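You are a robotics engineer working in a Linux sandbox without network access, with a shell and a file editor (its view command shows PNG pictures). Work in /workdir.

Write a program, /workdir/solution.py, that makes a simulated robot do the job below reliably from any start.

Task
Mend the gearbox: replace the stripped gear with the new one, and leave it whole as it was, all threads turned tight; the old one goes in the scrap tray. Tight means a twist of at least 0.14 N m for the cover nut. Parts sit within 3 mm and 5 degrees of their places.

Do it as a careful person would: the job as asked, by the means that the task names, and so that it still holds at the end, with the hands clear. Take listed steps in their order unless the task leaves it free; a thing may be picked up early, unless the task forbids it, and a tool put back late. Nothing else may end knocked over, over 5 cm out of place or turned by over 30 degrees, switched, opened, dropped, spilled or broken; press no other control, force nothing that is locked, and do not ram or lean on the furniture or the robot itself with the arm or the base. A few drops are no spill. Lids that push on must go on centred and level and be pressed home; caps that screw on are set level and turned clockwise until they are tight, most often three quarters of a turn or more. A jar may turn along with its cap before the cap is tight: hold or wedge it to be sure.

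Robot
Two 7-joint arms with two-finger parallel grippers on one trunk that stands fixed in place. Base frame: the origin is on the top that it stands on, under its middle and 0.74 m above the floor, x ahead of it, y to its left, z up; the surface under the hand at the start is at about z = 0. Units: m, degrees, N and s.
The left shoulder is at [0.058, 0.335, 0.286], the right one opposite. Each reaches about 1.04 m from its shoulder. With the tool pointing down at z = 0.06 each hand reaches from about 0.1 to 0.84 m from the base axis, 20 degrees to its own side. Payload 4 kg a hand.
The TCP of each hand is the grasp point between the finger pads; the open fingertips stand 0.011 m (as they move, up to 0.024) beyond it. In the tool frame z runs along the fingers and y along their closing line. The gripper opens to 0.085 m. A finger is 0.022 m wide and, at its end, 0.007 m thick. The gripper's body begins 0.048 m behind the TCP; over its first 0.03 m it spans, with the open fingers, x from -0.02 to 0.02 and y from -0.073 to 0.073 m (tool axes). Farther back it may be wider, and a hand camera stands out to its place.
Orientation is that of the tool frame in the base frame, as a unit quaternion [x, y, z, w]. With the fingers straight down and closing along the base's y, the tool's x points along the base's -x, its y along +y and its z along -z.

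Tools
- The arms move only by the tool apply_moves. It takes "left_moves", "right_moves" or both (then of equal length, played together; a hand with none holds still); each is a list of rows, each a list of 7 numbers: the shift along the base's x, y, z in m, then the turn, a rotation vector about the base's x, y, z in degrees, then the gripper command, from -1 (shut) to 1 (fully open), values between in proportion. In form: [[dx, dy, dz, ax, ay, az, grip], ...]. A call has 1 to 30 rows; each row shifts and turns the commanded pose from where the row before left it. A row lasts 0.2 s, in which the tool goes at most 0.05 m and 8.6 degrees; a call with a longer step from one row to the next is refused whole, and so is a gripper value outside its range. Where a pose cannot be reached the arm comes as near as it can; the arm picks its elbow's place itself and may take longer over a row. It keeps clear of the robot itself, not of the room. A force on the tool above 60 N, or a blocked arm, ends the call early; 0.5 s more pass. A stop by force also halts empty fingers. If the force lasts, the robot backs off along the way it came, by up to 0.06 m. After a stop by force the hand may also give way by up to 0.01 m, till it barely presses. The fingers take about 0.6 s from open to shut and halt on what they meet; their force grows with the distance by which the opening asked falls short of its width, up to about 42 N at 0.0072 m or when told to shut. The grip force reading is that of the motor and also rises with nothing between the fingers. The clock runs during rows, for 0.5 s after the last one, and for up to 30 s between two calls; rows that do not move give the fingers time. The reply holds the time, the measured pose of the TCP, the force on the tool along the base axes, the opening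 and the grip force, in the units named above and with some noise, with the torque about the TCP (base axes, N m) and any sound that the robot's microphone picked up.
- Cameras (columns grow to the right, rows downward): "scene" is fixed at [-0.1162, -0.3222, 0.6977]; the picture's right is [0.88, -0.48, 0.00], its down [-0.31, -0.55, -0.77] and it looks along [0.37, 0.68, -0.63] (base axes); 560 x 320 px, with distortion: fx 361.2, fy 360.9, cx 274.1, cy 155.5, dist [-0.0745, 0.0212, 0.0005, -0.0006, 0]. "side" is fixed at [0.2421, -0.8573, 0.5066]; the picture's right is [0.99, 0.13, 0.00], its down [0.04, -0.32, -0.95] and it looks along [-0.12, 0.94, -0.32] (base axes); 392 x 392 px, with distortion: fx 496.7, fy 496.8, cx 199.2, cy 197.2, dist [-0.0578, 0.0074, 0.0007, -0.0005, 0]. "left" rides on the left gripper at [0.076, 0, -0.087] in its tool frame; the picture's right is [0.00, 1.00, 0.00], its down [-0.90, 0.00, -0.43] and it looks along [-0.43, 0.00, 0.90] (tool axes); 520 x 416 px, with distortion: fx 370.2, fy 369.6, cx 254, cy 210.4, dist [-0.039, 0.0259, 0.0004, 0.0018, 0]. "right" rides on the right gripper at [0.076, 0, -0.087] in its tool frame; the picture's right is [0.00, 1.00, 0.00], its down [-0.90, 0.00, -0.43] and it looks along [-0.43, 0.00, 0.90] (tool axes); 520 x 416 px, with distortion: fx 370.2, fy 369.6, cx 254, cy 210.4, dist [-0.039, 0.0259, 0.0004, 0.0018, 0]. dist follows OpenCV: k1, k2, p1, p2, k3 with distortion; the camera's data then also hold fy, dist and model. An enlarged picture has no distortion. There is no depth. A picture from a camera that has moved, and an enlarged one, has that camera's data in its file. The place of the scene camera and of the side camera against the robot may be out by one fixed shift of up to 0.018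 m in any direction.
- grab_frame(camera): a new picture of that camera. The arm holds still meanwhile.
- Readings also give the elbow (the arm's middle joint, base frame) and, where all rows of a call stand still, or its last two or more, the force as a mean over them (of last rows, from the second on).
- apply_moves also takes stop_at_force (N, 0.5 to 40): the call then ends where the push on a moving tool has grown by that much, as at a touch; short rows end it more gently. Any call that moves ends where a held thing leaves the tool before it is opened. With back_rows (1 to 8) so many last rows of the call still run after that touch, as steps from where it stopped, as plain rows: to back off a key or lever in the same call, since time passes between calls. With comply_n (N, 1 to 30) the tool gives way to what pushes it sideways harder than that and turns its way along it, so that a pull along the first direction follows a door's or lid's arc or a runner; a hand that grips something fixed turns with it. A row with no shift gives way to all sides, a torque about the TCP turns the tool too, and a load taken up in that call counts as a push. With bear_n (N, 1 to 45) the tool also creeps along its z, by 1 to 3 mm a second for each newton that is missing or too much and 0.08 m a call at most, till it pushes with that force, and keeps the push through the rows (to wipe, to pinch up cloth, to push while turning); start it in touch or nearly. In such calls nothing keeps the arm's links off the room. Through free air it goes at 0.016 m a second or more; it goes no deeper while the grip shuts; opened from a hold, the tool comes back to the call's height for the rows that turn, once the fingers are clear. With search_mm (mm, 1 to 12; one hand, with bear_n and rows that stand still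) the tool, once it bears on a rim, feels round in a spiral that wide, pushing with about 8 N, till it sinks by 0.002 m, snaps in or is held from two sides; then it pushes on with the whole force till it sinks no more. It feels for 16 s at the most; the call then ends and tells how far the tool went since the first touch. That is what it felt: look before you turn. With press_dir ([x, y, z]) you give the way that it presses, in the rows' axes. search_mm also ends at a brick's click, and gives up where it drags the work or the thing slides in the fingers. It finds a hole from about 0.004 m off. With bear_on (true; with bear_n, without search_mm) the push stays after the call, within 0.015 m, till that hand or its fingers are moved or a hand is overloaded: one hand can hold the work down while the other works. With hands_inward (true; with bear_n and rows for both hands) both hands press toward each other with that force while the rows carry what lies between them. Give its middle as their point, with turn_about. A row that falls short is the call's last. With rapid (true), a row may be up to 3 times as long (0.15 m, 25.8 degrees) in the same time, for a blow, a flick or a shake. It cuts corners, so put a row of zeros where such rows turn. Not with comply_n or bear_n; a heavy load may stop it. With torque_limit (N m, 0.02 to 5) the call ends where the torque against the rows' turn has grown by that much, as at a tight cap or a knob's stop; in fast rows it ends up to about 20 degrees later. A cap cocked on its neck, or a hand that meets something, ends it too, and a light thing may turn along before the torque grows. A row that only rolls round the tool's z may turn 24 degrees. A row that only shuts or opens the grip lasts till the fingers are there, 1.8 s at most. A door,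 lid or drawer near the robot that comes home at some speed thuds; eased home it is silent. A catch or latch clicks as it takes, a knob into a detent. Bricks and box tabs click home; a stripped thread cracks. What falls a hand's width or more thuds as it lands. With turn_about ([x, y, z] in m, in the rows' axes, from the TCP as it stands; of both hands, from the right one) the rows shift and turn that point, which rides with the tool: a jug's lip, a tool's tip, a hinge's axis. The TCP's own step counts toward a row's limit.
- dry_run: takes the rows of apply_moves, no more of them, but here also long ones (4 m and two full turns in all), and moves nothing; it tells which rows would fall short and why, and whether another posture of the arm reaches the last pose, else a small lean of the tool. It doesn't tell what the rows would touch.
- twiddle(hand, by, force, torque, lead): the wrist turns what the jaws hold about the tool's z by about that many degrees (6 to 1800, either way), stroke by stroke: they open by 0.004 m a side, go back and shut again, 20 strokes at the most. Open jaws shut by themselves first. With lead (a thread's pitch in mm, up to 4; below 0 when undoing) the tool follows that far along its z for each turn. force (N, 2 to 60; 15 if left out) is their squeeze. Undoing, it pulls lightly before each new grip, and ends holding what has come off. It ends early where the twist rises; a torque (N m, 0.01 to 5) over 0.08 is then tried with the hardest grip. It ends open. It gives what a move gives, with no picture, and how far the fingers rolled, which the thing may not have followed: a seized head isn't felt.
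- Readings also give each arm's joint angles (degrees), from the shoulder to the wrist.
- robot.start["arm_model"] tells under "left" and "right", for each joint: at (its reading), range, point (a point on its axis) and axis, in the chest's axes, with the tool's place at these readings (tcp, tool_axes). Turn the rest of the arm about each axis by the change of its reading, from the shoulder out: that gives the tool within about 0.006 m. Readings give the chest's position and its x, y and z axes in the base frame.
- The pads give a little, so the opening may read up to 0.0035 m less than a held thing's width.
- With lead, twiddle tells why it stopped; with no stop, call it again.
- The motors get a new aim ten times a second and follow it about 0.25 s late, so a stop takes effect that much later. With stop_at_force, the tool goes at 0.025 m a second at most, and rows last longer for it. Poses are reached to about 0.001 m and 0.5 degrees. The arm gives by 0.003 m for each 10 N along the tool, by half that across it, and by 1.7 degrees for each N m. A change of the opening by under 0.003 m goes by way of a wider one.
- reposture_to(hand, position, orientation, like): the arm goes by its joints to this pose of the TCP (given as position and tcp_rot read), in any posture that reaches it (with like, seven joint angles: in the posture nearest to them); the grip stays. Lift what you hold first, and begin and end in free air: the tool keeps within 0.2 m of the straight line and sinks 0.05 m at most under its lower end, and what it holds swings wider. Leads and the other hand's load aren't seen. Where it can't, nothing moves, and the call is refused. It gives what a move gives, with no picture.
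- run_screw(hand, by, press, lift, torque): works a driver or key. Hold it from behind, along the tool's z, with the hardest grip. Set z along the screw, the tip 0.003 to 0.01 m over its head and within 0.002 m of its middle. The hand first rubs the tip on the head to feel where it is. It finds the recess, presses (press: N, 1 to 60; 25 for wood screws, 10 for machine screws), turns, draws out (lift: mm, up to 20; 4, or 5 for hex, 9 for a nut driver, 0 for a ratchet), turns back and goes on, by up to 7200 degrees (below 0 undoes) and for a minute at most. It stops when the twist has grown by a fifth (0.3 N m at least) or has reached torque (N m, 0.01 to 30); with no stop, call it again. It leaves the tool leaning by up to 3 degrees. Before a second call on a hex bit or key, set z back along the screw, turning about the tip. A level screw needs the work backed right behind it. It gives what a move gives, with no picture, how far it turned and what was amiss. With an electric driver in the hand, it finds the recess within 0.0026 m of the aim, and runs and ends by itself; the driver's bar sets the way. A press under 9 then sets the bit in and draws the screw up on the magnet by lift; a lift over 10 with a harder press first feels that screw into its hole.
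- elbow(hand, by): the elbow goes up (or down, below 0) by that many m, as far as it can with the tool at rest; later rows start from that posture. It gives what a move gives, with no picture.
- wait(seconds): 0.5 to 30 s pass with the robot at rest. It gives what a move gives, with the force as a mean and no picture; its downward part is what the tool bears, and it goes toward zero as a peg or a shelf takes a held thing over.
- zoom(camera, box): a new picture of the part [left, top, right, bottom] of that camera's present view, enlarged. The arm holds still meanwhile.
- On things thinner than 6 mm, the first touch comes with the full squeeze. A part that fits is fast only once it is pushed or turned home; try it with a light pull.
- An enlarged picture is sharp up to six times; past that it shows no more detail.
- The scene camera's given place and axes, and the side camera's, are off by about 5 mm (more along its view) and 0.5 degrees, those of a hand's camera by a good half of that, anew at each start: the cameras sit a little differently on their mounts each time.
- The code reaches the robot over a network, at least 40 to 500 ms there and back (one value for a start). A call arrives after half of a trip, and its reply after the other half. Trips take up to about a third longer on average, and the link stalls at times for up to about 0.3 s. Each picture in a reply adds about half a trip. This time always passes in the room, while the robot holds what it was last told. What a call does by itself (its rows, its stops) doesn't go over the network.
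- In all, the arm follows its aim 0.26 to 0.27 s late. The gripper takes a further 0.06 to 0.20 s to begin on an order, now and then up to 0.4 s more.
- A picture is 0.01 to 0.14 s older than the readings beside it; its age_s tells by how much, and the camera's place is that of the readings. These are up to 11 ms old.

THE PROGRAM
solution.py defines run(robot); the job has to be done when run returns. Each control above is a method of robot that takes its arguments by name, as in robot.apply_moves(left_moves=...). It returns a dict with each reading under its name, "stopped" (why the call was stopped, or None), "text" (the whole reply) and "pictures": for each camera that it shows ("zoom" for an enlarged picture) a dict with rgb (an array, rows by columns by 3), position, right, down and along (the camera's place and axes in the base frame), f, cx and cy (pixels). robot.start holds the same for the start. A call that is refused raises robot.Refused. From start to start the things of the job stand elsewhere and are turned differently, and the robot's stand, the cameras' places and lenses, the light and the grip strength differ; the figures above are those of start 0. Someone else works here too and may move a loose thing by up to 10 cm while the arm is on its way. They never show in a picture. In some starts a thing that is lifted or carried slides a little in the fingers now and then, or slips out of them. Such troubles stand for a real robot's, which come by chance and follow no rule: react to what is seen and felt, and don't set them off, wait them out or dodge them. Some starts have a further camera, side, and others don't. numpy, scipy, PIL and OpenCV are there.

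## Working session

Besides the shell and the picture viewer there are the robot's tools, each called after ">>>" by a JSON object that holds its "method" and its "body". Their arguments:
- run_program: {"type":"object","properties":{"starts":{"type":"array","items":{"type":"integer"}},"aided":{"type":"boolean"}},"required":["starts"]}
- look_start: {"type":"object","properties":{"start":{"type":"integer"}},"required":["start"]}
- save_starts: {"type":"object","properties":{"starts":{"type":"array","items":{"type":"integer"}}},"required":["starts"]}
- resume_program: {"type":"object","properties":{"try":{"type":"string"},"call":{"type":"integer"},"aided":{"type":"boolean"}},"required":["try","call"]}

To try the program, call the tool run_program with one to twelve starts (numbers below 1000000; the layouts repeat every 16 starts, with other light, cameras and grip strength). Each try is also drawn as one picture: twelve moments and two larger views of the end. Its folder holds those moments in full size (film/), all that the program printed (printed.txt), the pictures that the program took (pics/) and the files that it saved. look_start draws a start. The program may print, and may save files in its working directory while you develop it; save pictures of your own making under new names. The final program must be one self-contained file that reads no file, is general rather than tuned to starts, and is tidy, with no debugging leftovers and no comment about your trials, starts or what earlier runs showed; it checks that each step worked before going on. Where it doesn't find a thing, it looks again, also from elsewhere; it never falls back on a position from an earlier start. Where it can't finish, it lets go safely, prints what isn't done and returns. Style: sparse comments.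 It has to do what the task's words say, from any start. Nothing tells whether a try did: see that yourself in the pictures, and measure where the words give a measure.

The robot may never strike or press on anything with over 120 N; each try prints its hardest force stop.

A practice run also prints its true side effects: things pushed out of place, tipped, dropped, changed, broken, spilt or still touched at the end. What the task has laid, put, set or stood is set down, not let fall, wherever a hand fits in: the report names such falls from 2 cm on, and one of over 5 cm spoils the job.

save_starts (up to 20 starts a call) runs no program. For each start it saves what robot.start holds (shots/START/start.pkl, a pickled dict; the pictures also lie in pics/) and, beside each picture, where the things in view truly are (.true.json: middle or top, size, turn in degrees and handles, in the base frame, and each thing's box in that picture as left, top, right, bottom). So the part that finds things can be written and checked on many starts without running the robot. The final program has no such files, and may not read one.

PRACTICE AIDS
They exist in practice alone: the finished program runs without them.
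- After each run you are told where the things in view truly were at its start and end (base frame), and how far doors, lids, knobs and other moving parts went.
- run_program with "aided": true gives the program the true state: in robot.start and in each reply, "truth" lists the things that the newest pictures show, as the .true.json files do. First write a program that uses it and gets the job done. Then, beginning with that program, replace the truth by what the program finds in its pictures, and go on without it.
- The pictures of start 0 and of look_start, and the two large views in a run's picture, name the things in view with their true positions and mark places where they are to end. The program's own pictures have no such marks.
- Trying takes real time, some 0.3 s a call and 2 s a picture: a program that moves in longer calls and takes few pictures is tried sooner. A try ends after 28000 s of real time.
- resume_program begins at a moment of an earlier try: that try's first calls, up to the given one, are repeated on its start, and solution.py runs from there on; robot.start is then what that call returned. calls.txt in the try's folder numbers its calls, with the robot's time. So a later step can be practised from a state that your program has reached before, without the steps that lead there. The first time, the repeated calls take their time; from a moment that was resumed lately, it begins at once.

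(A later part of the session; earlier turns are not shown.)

View /workdir/tmp/sc_a.png

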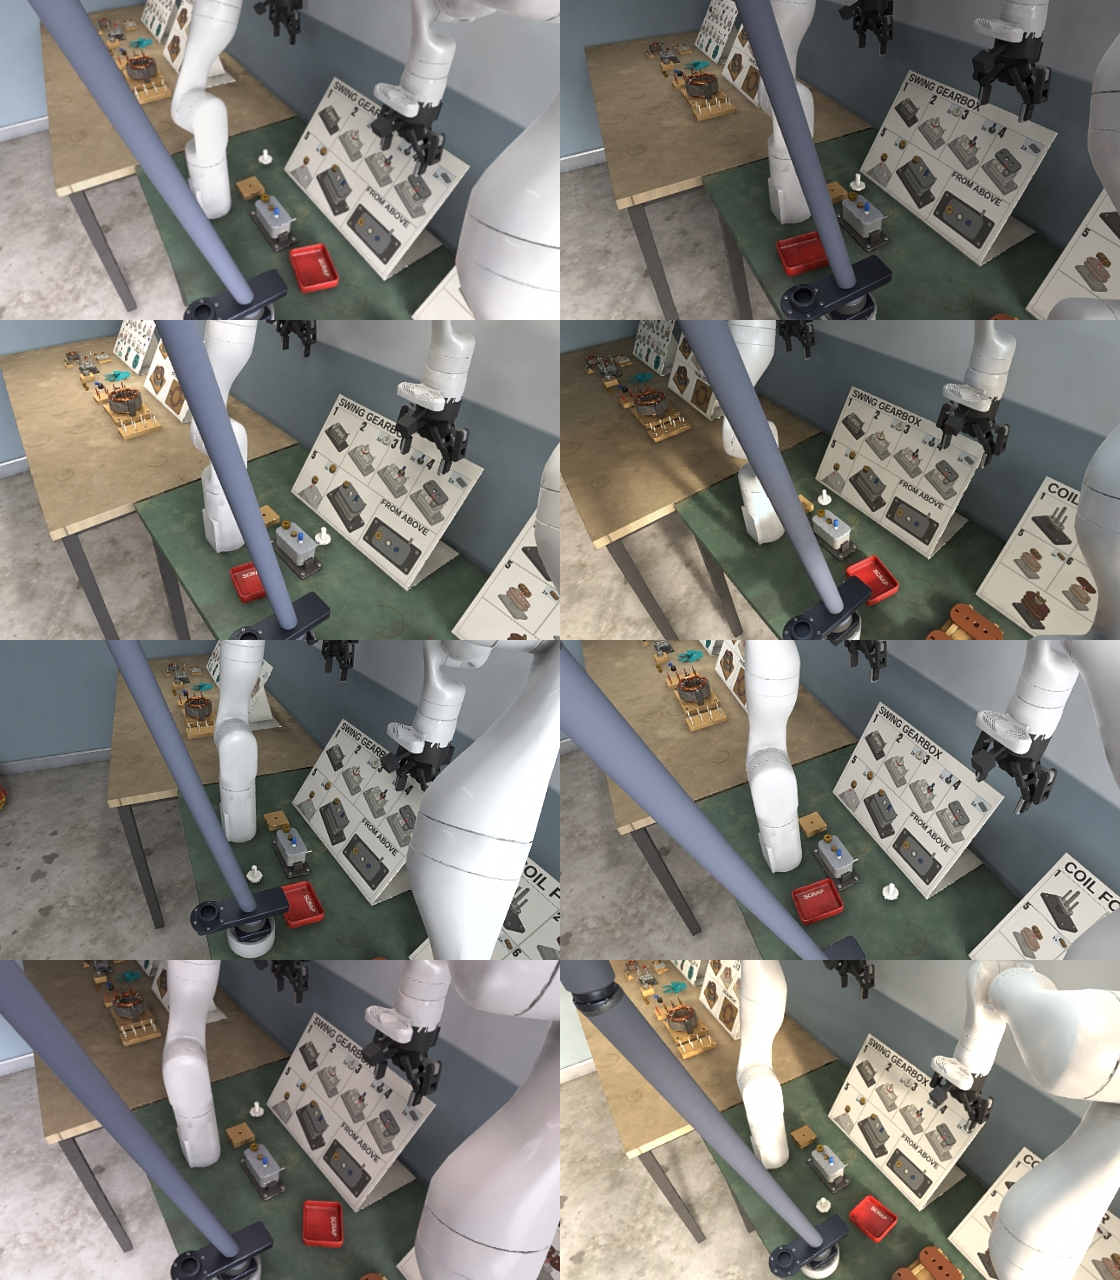

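View /workdir/tmp/sc_b.png

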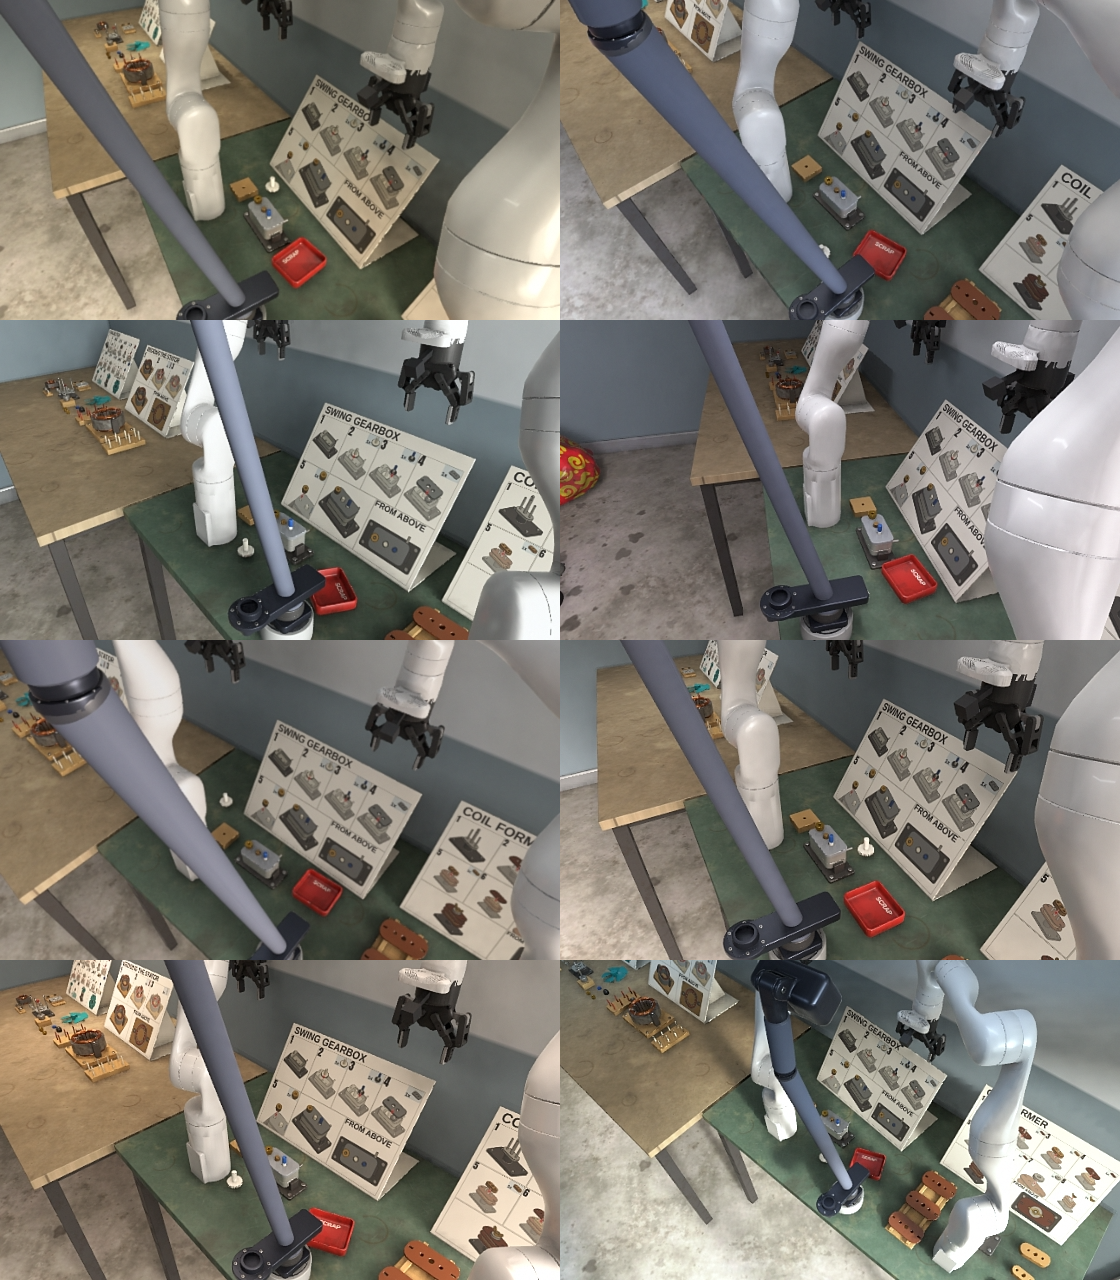

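```bash
cd /workdir; cat > solution.py <<'E'
import numpy as np, cv2
def run(robot):
    def z(cam,box,name):
        r=robot.zoom(camera=cam,box=box)
        p=r['pictures']['zoom']
        print(name,p['rgb'].shape,{k:v for k,v in p.items() if k!='rgb'})
        cv2.imwrite(name+'.png',p['rgb'][:,:,::-1])
        return r
    r=z('scene',[270,60,460,260],'leaf')
    print(r['text'])
    z('scene',[280,70,380,160],'leaf1')
    z('scene',[350,100,450,200],'leaf2')
    z('scene',[270,130,370,220],'leaf3')
    z('scene',[225,160,325,250],'box')
    z('scene',[245,175,305,240],'box2')
    print([m for m in dir(robot) if not m.startswith('_')])
E
```

```text
(no output)
```

>>> {"method": "run_program", "body": {"starts": [13]}}

```text
start 13: the program ran to its end; ended at 2 s after 6 calls; force stops 0; side effects: none; picture: runs/002_start13/film.png
truly, at the start (base frame, m): new gear middle [0.245, 0.164, 0.024], turned -144.0 degrees; clutch spindle middle [0.16, 0.173, 0.057], turned -90.0 degrees; gear cover middle [0.16, 0.19, 0.058], turned -90.0 degrees; cover nut middle [0.16, 0.228, 0.069], turned -90.0 degrees; stripped gear middle [0.16, 0.197, 0.046], turned -90.0 degrees; scrap tray top [0.169, 0.017, 0.004], turned -91.0 degrees; gearbox leaflet middle [0.384, 0.19, 0.133], turned -90.0 degrees; scrap tray middle [0.169, 0.017, 0.013], turned -91.0 degrees; former cheek middle [0.213, -0.192, 0.02], turned -88.0 degrees; gear block middle [0.17, 0.335, 0.009], turned -90.0 degrees; coil former leaflet middle [0.384, -0.36, 0.133], turned -90.0 degrees; former cheek middle [0.125, -0.192, 0.02], turned -90.0 degrees; cheek rest middle [0.125, -0.192, 0.009], turned -90.0 degrees
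truly, at the end (base frame, m): new gear middle [0.245, 0.164, 0.024], turned -144.0 degrees; clutch spindle middle [0.16, 0.173, 0.057], turned -90.0 degrees; gear cover middle [0.16, 0.19, 0.058], turned -90.0 degrees; cover nut middle [0.16, 0.228, 0.069], turned -90.0 degrees; stripped gear middle [0.16, 0.197, 0.046], turned -90.0 degrees; scrap tray top [0.169, 0.017, 0.004], turned -91.0 degrees; gearbox leaflet middle [0.384, 0.19, 0.133], turned -90.0 degrees; scrap tray middle [0.169, 0.017, 0.013], turned -91.0 degrees; former cheek middle [0.213, -0.192, 0.02], turned -88.0 degrees; gear block middle [0.17, 0.335, 0.009], turned -90.0 degrees; coil former leaflet middle [0.384, -0.36, 0.133], turned -90.0 degrees; former cheek middle [0.125, -0.192, 0.02], turned -90.0 degrees; cheek rest middle [0.125, -0.192, 0.009], turned -90.0 degrees
leaf (318, 560, 3) {'position': array([-0.1351, -0.3833,  0.6186]), 'right': array([ 0.8773, -0.4799,  0.    ]), 'down': array([-0.2698, -0.4932, -0.827 ]), 'along': array([ 0.3969,  0.7256, -0.5622]), 'f': 585.3, 'cx': 135.2, 'cy': 151.9, 'age_s': 0.102}
1.55 times; it has an f, cx and cy of its own
leaf1 (318, 560, 3) {'position': array([-0.1351, -0.3833,  0.6186]), 'right': array([ 0.8773, -0.4799,  0.    ]), 'down': array([-0.2698, -0.4932, -0.827 ]), 'along': array([ 0.3969,  0.7256, -0.5622]), 'f': 1318.0, 'cx': 82.4, 'cy': 302.2, 'age_s': 0.098}
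leaf2 (318, 560, 3) {'position': array([-0.1351, -0.3833,  0.6186]), 'right': array([ 0.8773, -0.4799,  0.    ]), 'down': array([-0.2698, -0.4932, -0.827 ]), 'along': array([ 0.3969,  0.7256, -0.5622]), 'f': 1177.0, 'cx': -119.0, 'cy': 176.8, 'age_s': 0.085}
leaf3 (318, 560, 3) {'position': array([-0.1351, -0.3833,  0.6186]), 'right': array([ 0.8773, -0.4799,  0.    ]), 'down': array([-0.2698, -0.4932, -0.827 ]), 'along': array([ 0.3969,  0.7256, -0.5622]), 'f': 1321.8, 'cx': 117.6, 'cy': 90.1, 'age_s': 0.082}
box (318, 560, 3) {'position': array([-0.1351, -0.3833,  0.6186]), 'right': array([ 0.8773, -0.4799,  0.    ]), 'down': array([-0.2698, -0.4932, -0.827 ]), 'along': array([ 0.3969,  0.7256, -0.5622]), 'f': 1323.1, 'cx': 276.6, 'cy': -16.0, 'age_s': 0.092}
box2 (318, 560, 3) {'position': array([-0.1351, -0.3833,  0.6186]), 'right': array([ 0.8773, -0.4799,  0.    ]), 'down': array([-0.2698, -0.4932, -0.827 ]), 'along': array([ 0.3969,  0.7256, -0.5622]), 'f': 1834.6, 'cx': 275.4, 'cy': -95.2, 'age_s': 0.102}
['Refused', 'start']
```

```bash
cd /workdir; ls -R runs/002_start13; cat runs/002_start13/calls.txt; cd runs/002_start13; python3 -c "
import cv2,numpy as np
n=['leaf','leaf1','leaf2','leaf3','box','box2']
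i=[cv2.imread(k+'.png') for k in n]
cv2.imwrite('/workdir/tmp/a.png',np.vstack([np.hstack(i[k:k+2]) for k in (0,2,4)]))"
```

```text
runs/002_start13:
box.png
box2.png
calls.txt
film
film.png
leaf.png
leaf1.png
leaf2.png
leaf3.png
pics
printed.txt
solution.py

runs/002_start13/film:
00_0s.png
01_0s.png
02_0s.png
03_0s.png
04_0s.png
05_0s.png
06_2s.png
07_2s.png
08_2s.png
09_2s.png
10_2s.png
11_2s.png

runs/002_start13/pics:
000_left.json
000_left.png
000_right.json
000_right.png
000_scene.json
000_scene.png
000_side.json
000_side.png
001_zoom.json
001_zoom.png
002_zoom.json
002_zoom.png
003_zoom.json
003_zoom.png
004_zoom.json
004_zoom.png
005_zoom.json
005_zoom.png
006_zoom.json
006_zoom.png
1 0.1 s zoom
2 0.5 s zoom
3 0.8 s zoom
4 1.1 s zoom
5 1.4 s zoom
6 1.7 s zoom
```

View /workdir/tmp/a.png

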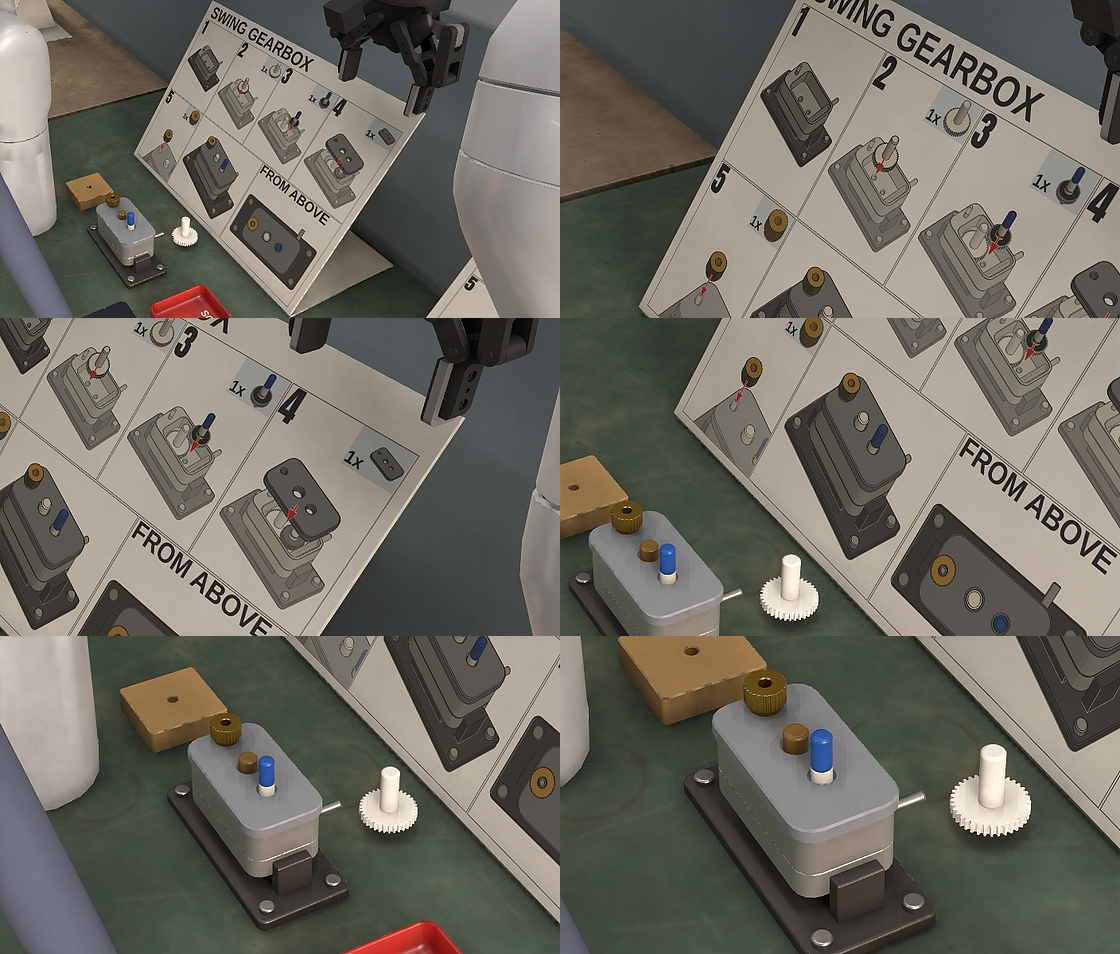

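View /workdir/runs/002_start13/film.png

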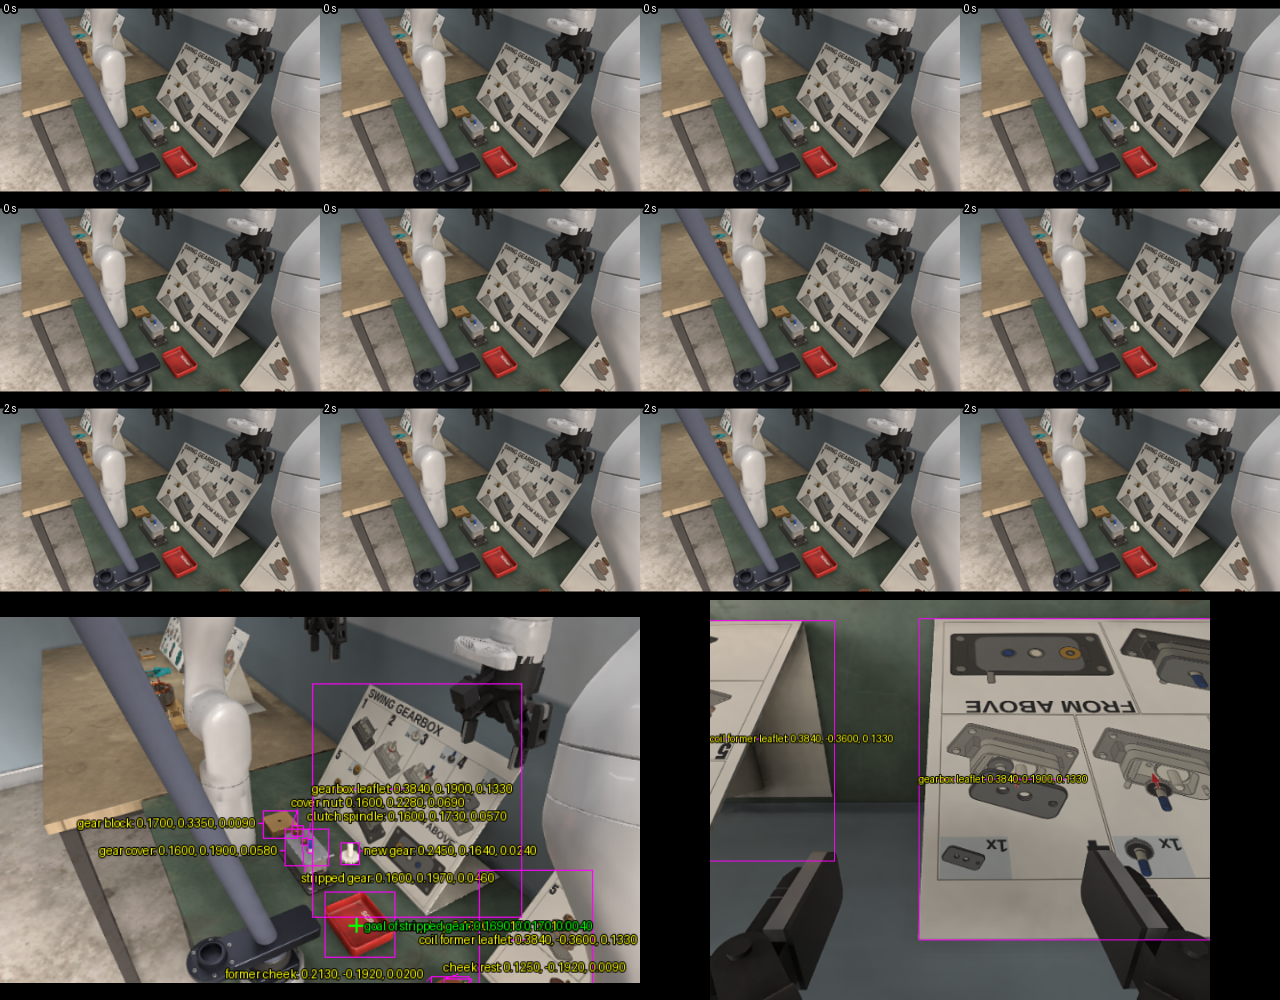

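```bash
cd /workdir; python3 -c "
import cv2,numpy as np
i=[cv2.imread(f'shots/{s}/pics/000_side.png') for s in (1,5,9,11,14,15)]
cv2.imwrite('tmp/a.png',np.vstack([np.hstack(i[k:k+3]) for k in (0,3)]))
import pickle
for s in range(16):
    d=pickle.load(open(f'shots/{s}/start.pkl','rb'))
    print(s,[(k,d['pictures'][k]['f'],d['pictures'][k]['rgb'].shape[:2]) for k in d['pictures']],d['pictures']['side']['position'],d['right_joint angles'],d['arm_model']['left']['point'][0],d['arm_model']['right']['point'][0])
"
```

```text
0 [('scene', 361.2, (320, 560)), ('right', 370.2, (416, 520)), ('left', 370.2, (416, 520)), ('side', 496.7, (392, 392))] [ 0.2421 -0.8573  0.5066] [48.7, 27.1, -1.6, 82.7, 0.8, 70.3, 129.6] [0.06, 0.33, -0.1283] [0.06, -0.33, -0.1283]
1 [('scene', 408.7, (320, 560)), ('right', 370.2, (416, 520)), ('left', 370.2, (416, 520)), ('side', 496.7, (392, 392))] [-0.0583  1.7295  0.7759] [53.0, 25.3, 4.7, 74.1, -2.0, 80.7, 131.5] [0.06, 0.33, -0.1283] [0.06, -0.33, -0.1283]
2 [('scene', 395.0, (320, 560)), ('right', 370.2, (416, 520)), ('left', 370.2, (416, 520)), ('side', 496.7, (392, 392))] [-0.709  -0.5772  0.4234] [49.4, 27.5, -2.8, 77.9, 1.5, 74.5, 127.7] [0.06, 0.33, -0.1283] [0.06, -0.33, -0.1283]
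3 [('scene', 355.6, (320, 560)), ('right', 370.2, (416, 520)), ('left', 370.2, (416, 520)), ('side', 496.7, (392, 392))] [-0.3953 -1.0827  0.8136] [46.0, 22.4, -0.6, 85.1, 0.2, 72.5, 133.4] [0.06, 0.33, -0.1283] [0.06, -0.33, -0.1283]
4 [('scene', 357.9, (320, 560)), ('right', 370.2, (416, 520)), ('left', 370.2, (416, 520)), ('side', 496.7, (392, 392))] [-0.5267 -0.7745  0.3881] [48.8, 27.9, -2.7, 81.4, 1.4, 70.8, 128.4] [0.06, 0.33, -0.1283] [0.06, -0.33, -0.1283]
5 [('scene', 384.1, (320, 560)), ('right', 370.2, (416, 520)), ('left', 370.2, (416, 520)), ('side', 496.7, (392, 392))] [-0.2938 -0.7729  0.6023] [48.0, 22.9, -0.8, 71.4, 0.3, 85.7, 131.3] [0.06, 0.33, -0.1283] [0.06, -0.33, -0.1283]
6 [('scene', 374.9, (320, 560)), ('right', 370.2, (416, 520)), ('left', 370.2, (416, 520)), ('side', 496.7, (392, 392))] [0.1289 1.2943 0.6089] [49.5, 25.0, -0.4, 75.1, 0.2, 80.0, 130.1] [0.06, 0.33, -0.1283] [0.06, -0.33, -0.1283]
7 [('scene', 351.0, (320, 560)), ('right', 370.2, (416, 520)), ('left', 370.2, (416, 520)), ('side', 473.3, (392, 392))] [-0.2268 -0.5631  0.3464] [45.7, 21.7, -0.5, 84.8, 0.2, 73.4, 133.8] [0.06, 0.33, -0.1283] [0.06, -0.33, -0.1283]
8 [('scene', 351.0, (320, 560)), ('right', 370.2, (416, 520)), ('left', 370.2, (416, 520)), ('side', 496.7, (392, 392))] [ 0.2712 -0.8217  0.5743] [51.2, 26.5, 0.1, 72.1, 0.0, 81.4, 128.8] [0.06, 0.33, -0.1283] [0.06, -0.33, -0.1283]
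9 [('scene', 387.6, (320, 560)), ('right', 370.2, (416, 520)), ('left', 370.2, (416, 520)), ('side', 496.7, (392, 392))] [-0.3191 -0.8329  0.5653] [47.3, 22.7, -0.6, 78.9, 0.2, 78.4, 132.2] [0.06, 0.33, -0.1283] [0.06, -0.33, -0.1283]
10 [('scene', 398.5, (320, 560)), ('right', 370.2, (416, 520)), ('left', 370.2, (416, 520)), ('side', 496.7, (392, 392))] [-0.7355 -1.0275  0.7381] [46.7, 20.8, 0.0, 74.3, 0.0, 84.9, 133.3] [0.06, 0.33, -0.1283] [0.06, -0.33, -0.1283]
11 [('scene', 370.0, (320, 560)), ('right', 370.2, (416, 520)), ('left', 370.2, (416, 520)), ('side', 496.7, (392, 392))] [-0.5909 -1.1053  0.5022] [55.7, 26.6, 7.0, 66.6, -3.1, 87.0, 130.7] [0.06, 0.33, -0.1283] [0.06, -0.33, -0.1283]
12 [('scene', 349.8, (320, 560)), ('right', 370.2, (416, 520)), ('left', 370.2, (416, 520)), ('side', 473.3, (392, 392))] [ 0.1893 -0.5643  0.3299] [45.9, 20.0, -0.3, 73.6, 0.1, 86.4, 133.8] [0.06, 0.33, -0.1283] [0.06, -0.33, -0.1283]
13 [('scene', 376.8, (320, 560)), ('right', 370.2, (416, 520)), ('left', 370.2, (416, 520)), ('side', 496.7, (392, 392))] [-0.7318 -0.8945  0.7938] [43.6, 21.0, -3.7, 80.9, 1.4, 78.1, 132.7] [0.06, 0.33, -0.1283] [0.06, -0.33, -0.1283]
14 [('scene', 393.4, (320, 560)), ('right', 370.2, (416, 520)), ('left', 370.2, (416, 520)), ('side', 496.7, (392, 392))] [-0.8507 -1.5003  0.8966] [48.8, 20.5, 3.4, 73.3, -1.3, 86.2, 134.4] [0.06, 0.33, -0.1283] [0.06, -0.33, -0.1283]
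15 [('scene', 408.7, (320, 560)), ('right', 370.2, (416, 520)), ('left', 370.2, (416, 520)), ('side', 496.7, (392, 392))] [-0.5297 -0.6522  0.6951] [52.3, 25.7, 2.7, 71.2, -1.3, 83.0, 130.3] [0.06, 0.33, -0.1283] [0.06, -0.33, -0.1283]
```

View /workdir/tmp/a.png

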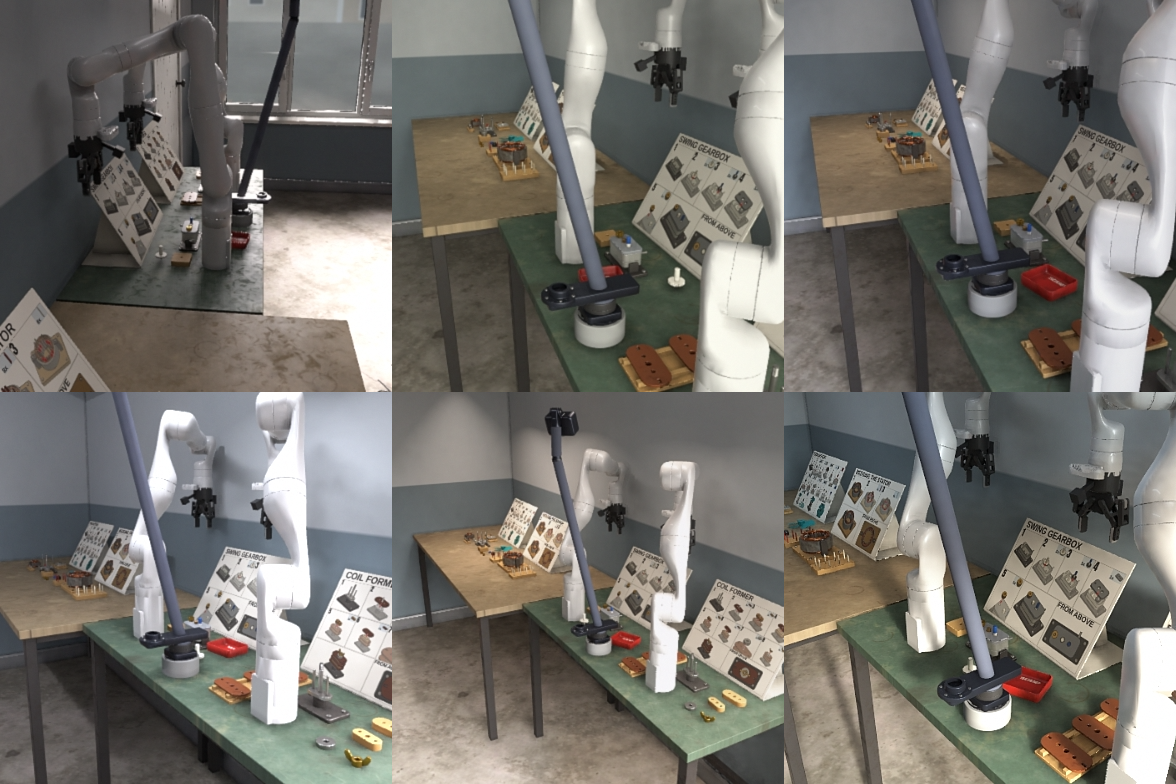

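```bash
cd /workdir; cat > dev/lib0.py <<'E'
import numpy as np, cv2, pickle, math
from scipy.spatial.transform import Rotation as Rot
R0=np.diag([-1.,1,-1])
def ori(yaw,lean=0.):
    return Rot.from_euler('z',yaw,degrees=True).as_matrix()@R0@Rot.from_euler('y',lean,degrees=True).as_matrix()
class H:
    def __init__(s,robot,hand='right'):
        s.r=robot; s.h=hand; s.last=robot.start; s.g=1.0; s.n=0
    @property
    def p(s): return np.array(s.last[s.h+'_position'],float)
    @property
    def R(s): return Rot.from_quat(s.last[s.h+'_tcp_rot']).as_matrix()
    @property
    def yaw(s):
        y=s.R[:,1]; return math.degrees(math.atan2(-y[0],y[1]))
    def show(s,tag=''):
        l=s.last;h=s.h
        print(tag,'t',l['time_s'],'p',l[h+'_position'],'yaw %.1f'%s.yaw,'z',np.round(s.R[:,2],3),'F',l[h+'_contact_force'],'M',l[h+'_moment'],'w',l[h+'_grip_width'],'gf',l[h+'_grasp_force'],'j',l[h+'_joint angles'],'STOP %s'%l['stopped'] if l['stopped'] else '')
    def extra(s):
        t=[x for x in s.last['text'].split('\n') if not x.startswith(('left_','right_','chest','time_s'))]
        if t: print('   >>',' | '.join(t))
    def rows(s,rows,**k):
        s.last=s.r.apply_moves(**{s.h+'_moves':[[float(v) for v in r] for r in rows]},**k); s.g=rows[-1][6]; return s.last
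    def go(s,p,R=None,step=0.04,ang=8.,**k):
        d=np.array(p,float)-s.p
        rv=np.zeros(3) if R is None else Rot.from_matrix(R@s.R.T).as_rotvec(degrees=True)
        n=max(1,int(np.ceil(max(np.linalg.norm(d)/step,np.linalg.norm(rv)/ang))))
        row=list(d/n)+list(rv/n)+[s.g]
        while n>0:
            m=min(n,30); n-=m
            s.rows([row]*m,**k)
            if s.last['stopped']: break
        return s.last
    def grip(s,w,n=1):
        g=float(np.clip(2*w/0.085-1,-1,1))
        return s.rows([[0,0,0,0,0,0,g]]*n)
    def pic(s,name,cam=None,box=None):
        cam=cam or s.h
        if box is None: r=s.r.grab_frame(camera=cam); p=r['pictures'][cam]
        else: r=s.r.zoom(camera=cam,box=[int(b) for b in box]); p=r['pictures']['zoom']
        p=dict(p); p['tcp']=s.p; p['R']=s.R; p['truth']=r.get('truth')
        cv2.imwrite(name+'.png',p['rgb'][:,:,::-1]); pickle.dump(p,open(name+'.pkl','wb'))
        return p
    def zoom_at(s,name,P,half,cam=None):
        cam=cam or s.h
        if cam==s.h:
            c=s.p+s.R@np.array([0.076,0,-0.087]); A=s.R@np.array([[0,1,0],[-0.903,0,-0.4296],[-0.4296,0,0.903]]).T
            f,cx,cy,W,Hh=370.2,254,210.4,520,416
        else:
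            q=s.r.start['pictures'][cam]; c=q['position']; A=np.array([q['right'],q['down'],q['along']]).T; f,cx,cy=q['f'],q['cx'],q['cy']; Hh,W=q['rgb'].shape[:2]
        v=(np.array(P)-c)@A; u0=cx+f*v[0]/v[2]; v0=cy+f*v[1]/v[2]; h=f*half/v[2]
        return s.pic(name,cam,[max(0,u0-h*W/Hh),max(0,v0-h),min(W,u0+h*W/Hh),min(Hh,v0+h)])
    def dry(s,p,R):
        d=np.array(p,float)-s.p; rv=Rot.from_matrix(R@s.R.T).as_rotvec(degrees=True)
        r=s.r.dry_run(**{s.h+'_moves':[[float(v) for v in list(d)+list(rv)+[s.g]]]})
        return r
E
cat > dev/e1.py <<'E'
def run(robot):
    h=H(robot); l=H(robot,'left')
    h.go([0.25,0.05,0.31],ori(0)); h.show(); h.extra(); print(list(h.last.keys()), list(h.last.get('pictures',{}).keys()))
    h.go([0.17,0.19,0.25],ori(0)); h.show()
    h.pic('a0')
    for p,y in [([0.16,0.19,0.12],90),([0.16,0.19,0.12],-90),([0.16,0.19,0.06],90),([0.16,0.19,0.06],-90),([0.16,0.228,0.07],0),([0.16,0.228,0.07],-45),([0.16,0.228,0.07],45),([0.17,0.335,0.07],0),([0.17,0.335,0.07],80),([0.17,0.335,0.07],-120),([0.262,0.419,0.04],0)]:
        r=h.dry(p,ori(y)); print(p,y,{k:v for k,v in r.items()})
    h.go([0.16,0.19,0.13],ori(0)); h.show()
    h.pic('a1'); h.zoom_at('a2',[0.16,0.19,0.06],0.05)
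    h.go([0.16,0.19,0.13],ori(90)); h.show(); h.extra()
    h.pic('a3'); h.zoom_at('a4',[0.16,0.19,0.06],0.05)
    h.zoom_at('a5',[0.245,0.164,0.024],0.03)
    h.pic('a6','scene')
E
cat > dev/mk.sh <<'E'
#!/bin/bash
cat /workdir/dev/lib0.py /workdir/dev/$1 > /workdir/solution.py
E
chmod +x dev/mk.sh; dev/mk.sh e1.py
cat > dev/mont.py <<'E'
import sys,cv2,numpy as np
def mont(files,cols,out='/workdir/tmp/a.png',w=None):
    ims=[cv2.imread(f) if isinstance(f,str) else f for f in files]
    ims=[i for i in ims if i is not None]
    if w: ims=[cv2.resize(i,(w,int(i.shape[0]*w/i.shape[1])),interpolation=cv2.INTER_AREA) for i in ims]
    W=max(i.shape[1] for i in ims);Hh=max(i.shape[0] for i in ims)
    rows=(len(ims)+cols-1)//cols
    o=np.zeros((rows*Hh,cols*W,3),np.uint8)
    for k,i in enumerate(ims):
        r,c=divmod(k,cols); o[r*Hh:r*Hh+i.shape[0],c*W:c*W+i.shape[1]]=i
    cv2.imwrite(out,o)
if __name__=='__main__':
    mont(sys.argv[3:],int(sys.argv[1]),w=int(sys.argv[2]) or None)
E
```

```text
(no output)
```

>>> {"method": "run_program", "body": {"starts": [13]}}

```text
start 13: the program ran to its end; ended at 12 s after 22 calls; force stops 0; side effects: none; picture: runs/003_start13/film.png
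truly, at the start (base frame, m): new gear middle [0.245, 0.164, 0.024], turned -144.0 degrees; clutch spindle middle [0.16, 0.173, 0.057], turned -90.0 degrees; gear cover middle [0.16, 0.19, 0.058], turned -90.0 degrees; cover nut middle [0.16, 0.228, 0.069], turned -90.0 degrees; stripped gear middle [0.16, 0.197, 0.046], turned -90.0 degrees; scrap tray top [0.169, 0.017, 0.004], turned -91.0 degrees; gearbox leaflet middle [0.384, 0.19, 0.133], turned -90.0 degrees; scrap tray middle [0.169, 0.017, 0.013], turned -91.0 degrees; former cheek middle [0.213, -0.192, 0.02], turned -88.0 degrees; gear block middle [0.17, 0.335, 0.009], turned -90.0 degrees; coil former leaflet middle [0.384, -0.36, 0.133], turned -90.0 degrees; former cheek middle [0.125, -0.192, 0.02], turned -90.0 degrees; cheek rest middle [0.125, -0.192, 0.009], turned -90.0 degrees
truly, at the end (base frame, m): new gear middle [0.245, 0.164, 0.024], turned -144.0 degrees; clutch spindle middle [0.16, 0.173, 0.057], turned -90.0 degrees; gear cover middle [0.16, 0.19, 0.058], turned -90.0 degrees; cover nut middle [0.16, 0.228, 0.069], turned -90.0 degrees; stripped gear middle [0.16, 0.197, 0.046], turned -90.0 degrees; scrap tray top [0.169, 0.017, 0.004], turned -91.0 degrees; gear block middle [0.17, 0.335, 0.009], turned -90.0 degrees; scrap tray middle [0.169, 0.017, 0.013], turned -91.0 degrees; gearbox leaflet middle [0.384, 0.19, 0.133], turned -90.0 degrees; former cheek middle [0.125, -0.192, 0.02], turned -90.0 degrees; former cheek middle [0.213, -0.192, 0.02], turned -88.0 degrees; cheek rest middle [0.125, -0.192, 0.009], turned -90.0 degrees; former cheek middle [0.037, -0.192, 0.02], turned -92.0 degrees
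s': {}}
[0.17, 0.335, 0.07] 0 {'stopped': None, 'text': 'right hand would fall short: row 1 (row 1: the arm would meet the other arm; short by 0.141 m and 0.0 degrees; no clear posture reaches the last pose from here; it does with the tool turned by [21.0, 21.0, 0.0] degrees about the base axes)', 'right hand would fall short': 'row 1 (row 1: the arm would meet the other arm; short by 0.141 m and 0.0 degrees; no clear posture reaches the last pose from here; it does with the tool turned by [21.0, 21.0, 0.0] degrees about the base axes)', 'pictures': {}}
[0.17, 0.335, 0.07] 80 {'stopped': None, 'text': "right hand would fall short: row 1 (row 1: the arm would meet the robot's body; short by 0.114 m and 40.0 degrees; no clear posture reaches the last pose from here)", 'right hand would fall short': "row 1 (row 1: the arm would meet the robot's body; short by 0.114 m and 40.0 degrees; no clear posture reaches the last pose from here)", 'pictures': {}}
[0.17, 0.335, 0.07] -120 {'stopped': None, 'text': 'right hand would fall short: row 1 (row 1: the arm would meet the other arm; short by 0.181 m and 96.0 degrees; no clear posture reaches the last pose from here; it does with the tool turned by [15.0, 26.0, 0.0] degrees about the base axes)', 'right hand would fall short': 'row 1 (row 1: the arm would meet the other arm; short by 0.181 m and 96.0 degrees; no clear posture reaches the last pose from here; it does with the tool turned by [15.0, 26.0, 0.0] degrees about the base axes)', 'pictures': {}}
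[0.262, 0.419, 0.04] 0 {'stopped': None, 'text': 'right hand would fall short: row 1 (row 1: joint 4 at its end (1 is at the shoulder); short by 0.055 m and 0.0 degrees; no clear posture reaches the last pose from here; it does with the tool turned by [30.0, 0.0, 0.0] degrees about the base axes)', 'right hand would fall short': 'row 1 (row 1: joint 4 at its end (1 is at the shoulder); short by 0.055 m and 0.0 degrees; no clear posture reaches the last pose from here; it does with the tool turned by [30.0, 0.0, 0.0] degrees about the base axes)', 'pictures': {}}
 t 7.2 p [0.161, 0.1877, 0.13] yaw -0.1 z [-0.004  0.006 -1.   ] F [0.3, -1.1, -0.4] M [0.04, -0.04, 0.01] w 0.0852 gf 0.0 j [73.5, 39.4, -8.7, 84.5, 6.3, 56.4, 96.2] 
 t 10.9 p [0.1591, 0.1908, 0.1309] yaw 90.2 z [ 0.004  0.001 -1.   ] F [0.5, 0.2, 0.4] M [-0.05, 0.04, 0.02] w 0.0852 gf 0.0 j [59.4, 44.6, -35.5, 82.9, 27.9, 61.4, 169.5] 
   >> right joints allow a turn about the tool's z of: [340.0, -30.0]
```

```bash
cd /workdir/runs/003_start13; head -12 printed.txt | cut -c1-520; python3 ../../dev/mont.py 3 0 a0.png a1.png a2.png a3.png a4.png a5.png
```

```text
 t 1.4 p [0.2498, 0.0489, 0.3121] yaw -0.0 z [ 0.004 -0.002 -1.   ] F [0.0, 1.1, -1.0] M [0.01, 0.03, -0.01] w 0.0852 gf 0.0 j [56.5, 16.6, -9.4, 86.2, 2.9, 77.5, 113.9] 
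   >> right joints allow a turn about the tool's z of: [330.0, -70.0]
['stopped', 'text', 'time_s', 'left_position', 'left_tcp_rot', 'left_contact_force', 'left_moment', 'left_grip_width', 'left_grasp_force', 'left_joint angles', 'left_elbow', 'right_position', 'right_tcp_rot', 'right_contact_force', 'right_moment', 'right_grip_width', 'right_grasp_force', 'right_joint angles', 'right_elbow', "right joints allow a turn about the tool's z of", 'chest position', 'chest axes', 'pictures'] []
 t 3.3 p [0.1693, 0.1926, 0.2477] yaw 0.1 z [ 0.    -0.002 -1.   ] F [0.6, 0.0, 0.2] M [0.01, -0.05, 0.03] w 0.0852 gf 0.0 j [72.4, 33.8, -10.3, 71.4, 5.9, 75.4, 97.6] 
[0.16, 0.19, 0.12] 90 {'stopped': None, 'text': 'every row is in reach', 'every row is in reach': '', 'pictures': {}}
[0.16, 0.19, 0.12] -90 {'stopped': None, 'text': 'every row is in reach', 'every row is in reach': '', 'pictures': {}}
[0.16, 0.19, 0.06] 90 {'stopped': None, 'text': 'every row is in reach', 'every row is in reach': '', 'pictures': {}}
[0.16, 0.19, 0.06] -90 {'stopped': None, 'text': 'every row is in reach', 'every row is in reach': '', 'pictures': {}}
[0.16, 0.228, 0.07] 0 {'stopped': None, 'text': 'every row is in reach', 'every row is in reach': '', 'pictures': {}}
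[0.16, 0.228, 0.07] -45 {'stopped': None, 'text': 'right hand would fall short: row 1 (row 1: the arm would meet the other arm; short by 0.044 m and 11.0 degrees; no clear posture reaches the last pose from here; it does with the tool turned by [0.0, 15.0, 0.0] degrees about the base axes)', 'right hand would fall short': 'row 1 (row 1: the arm would meet the other arm; short by 0.044 m and 11.0 degrees; no clear posture reaches the last pose from here; it does with the tool turned by [0.0, 15.0, 0.0] degrees about
[0.16, 0.228, 0.07] 45 {'stopped': None, 'text': 'every row is in reach', 'every row is in reach': '', 'pictures': {}}
[0.17, 0.335, 0.07] 0 {'stopped': None, 'text': 'right hand would fall short: row 1 (row 1: the arm would meet the other arm; short by 0.141 m and 0.0 degrees; no clear posture reaches the last pose from here; it does with the tool turned by [21.0, 21.0, 0.0] degrees about the base axes)', 'right hand would fall short': 'row 1 (row 1: the arm would meet the other arm; short by 0.141 m and 0.0 degrees; no clear posture reaches the last pose from here; it does with the tool turned by [21.0, 21.0, 0.0] degrees about t
```

View /workdir/tmp/a.png

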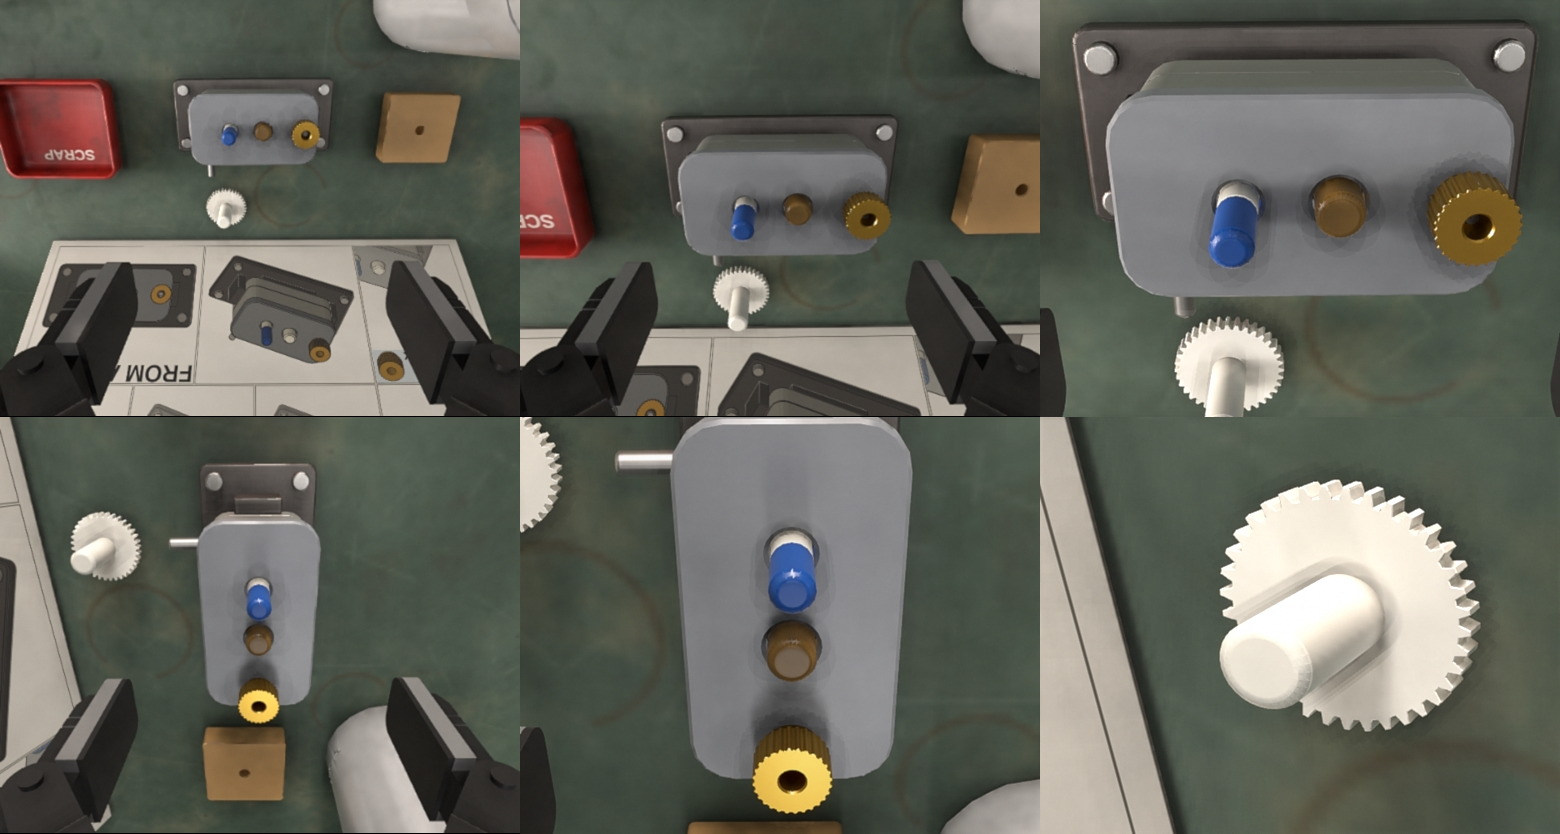

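```bash
cd /workdir; cat > dev/e2.py <<'E'
def run(robot):
    h=H(robot); l=H(robot,'left')
    l.go([0.33,0.62,0.40],ori(15)); l.show()
    l.go([0.15,0.75,0.40],ori(45)); l.show()
    l.go([-0.08,0.75,0.40],ori(80)); l.show()
    h.last=l.last
    h.go([0.25,0.05,0.31],ori(0)); 
    h.go([0.17,0.19,0.20],ori(45)); h.show()
    for k in range(4):
        h.last=robot.wait(seconds=0.5); h.show('wait')
    h.rows([[0,0,0,0,0,0,1]]); h.show('zero')
    for k in range(3):
        h.rows([[0.001,0,0,0,0,0,1]]); h.show('+1x')
    h.rows([[0,0,-0.01,0,0,0,1]]*3); h.show('-30z')
    h.last=robot.wait(seconds=0.5); h.show('wait')
    h.last=robot.wait(seconds=0.5); h.show('wait')
    h.pic('a6','scene');h.pic('a7','side')
    def sweep(p,lean=0):
        out=''
        for y in range(-135,181,15):
            t=h.dry(p,ori(y,lean))['text']
            c='.' if t.startswith('every') else ('o' if 'other arm' in t else 'b' if 'body' in t else 'j' if 'joint' in t else '?')
            if c!='.' and 'no clear posture' not in t: c=c.upper()
            out+=c
        print(p,lean,out)
    print('yaw -135..180 step 15')
    for p in [[0.16,0.228,0.07],[0.16,0.278,0.07],[0.17,0.335,0.06],[0.17,0.385,0.06],[0.066,0.245,0.04],[0.041,0.111,0.04],[0.081,0.05,0.04],[0.011,0.18,0.04],[0.249,0.389,0.04]]:
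        sweep(p)
E
dev/mk.sh e2.py
```

```text
(no output)
```

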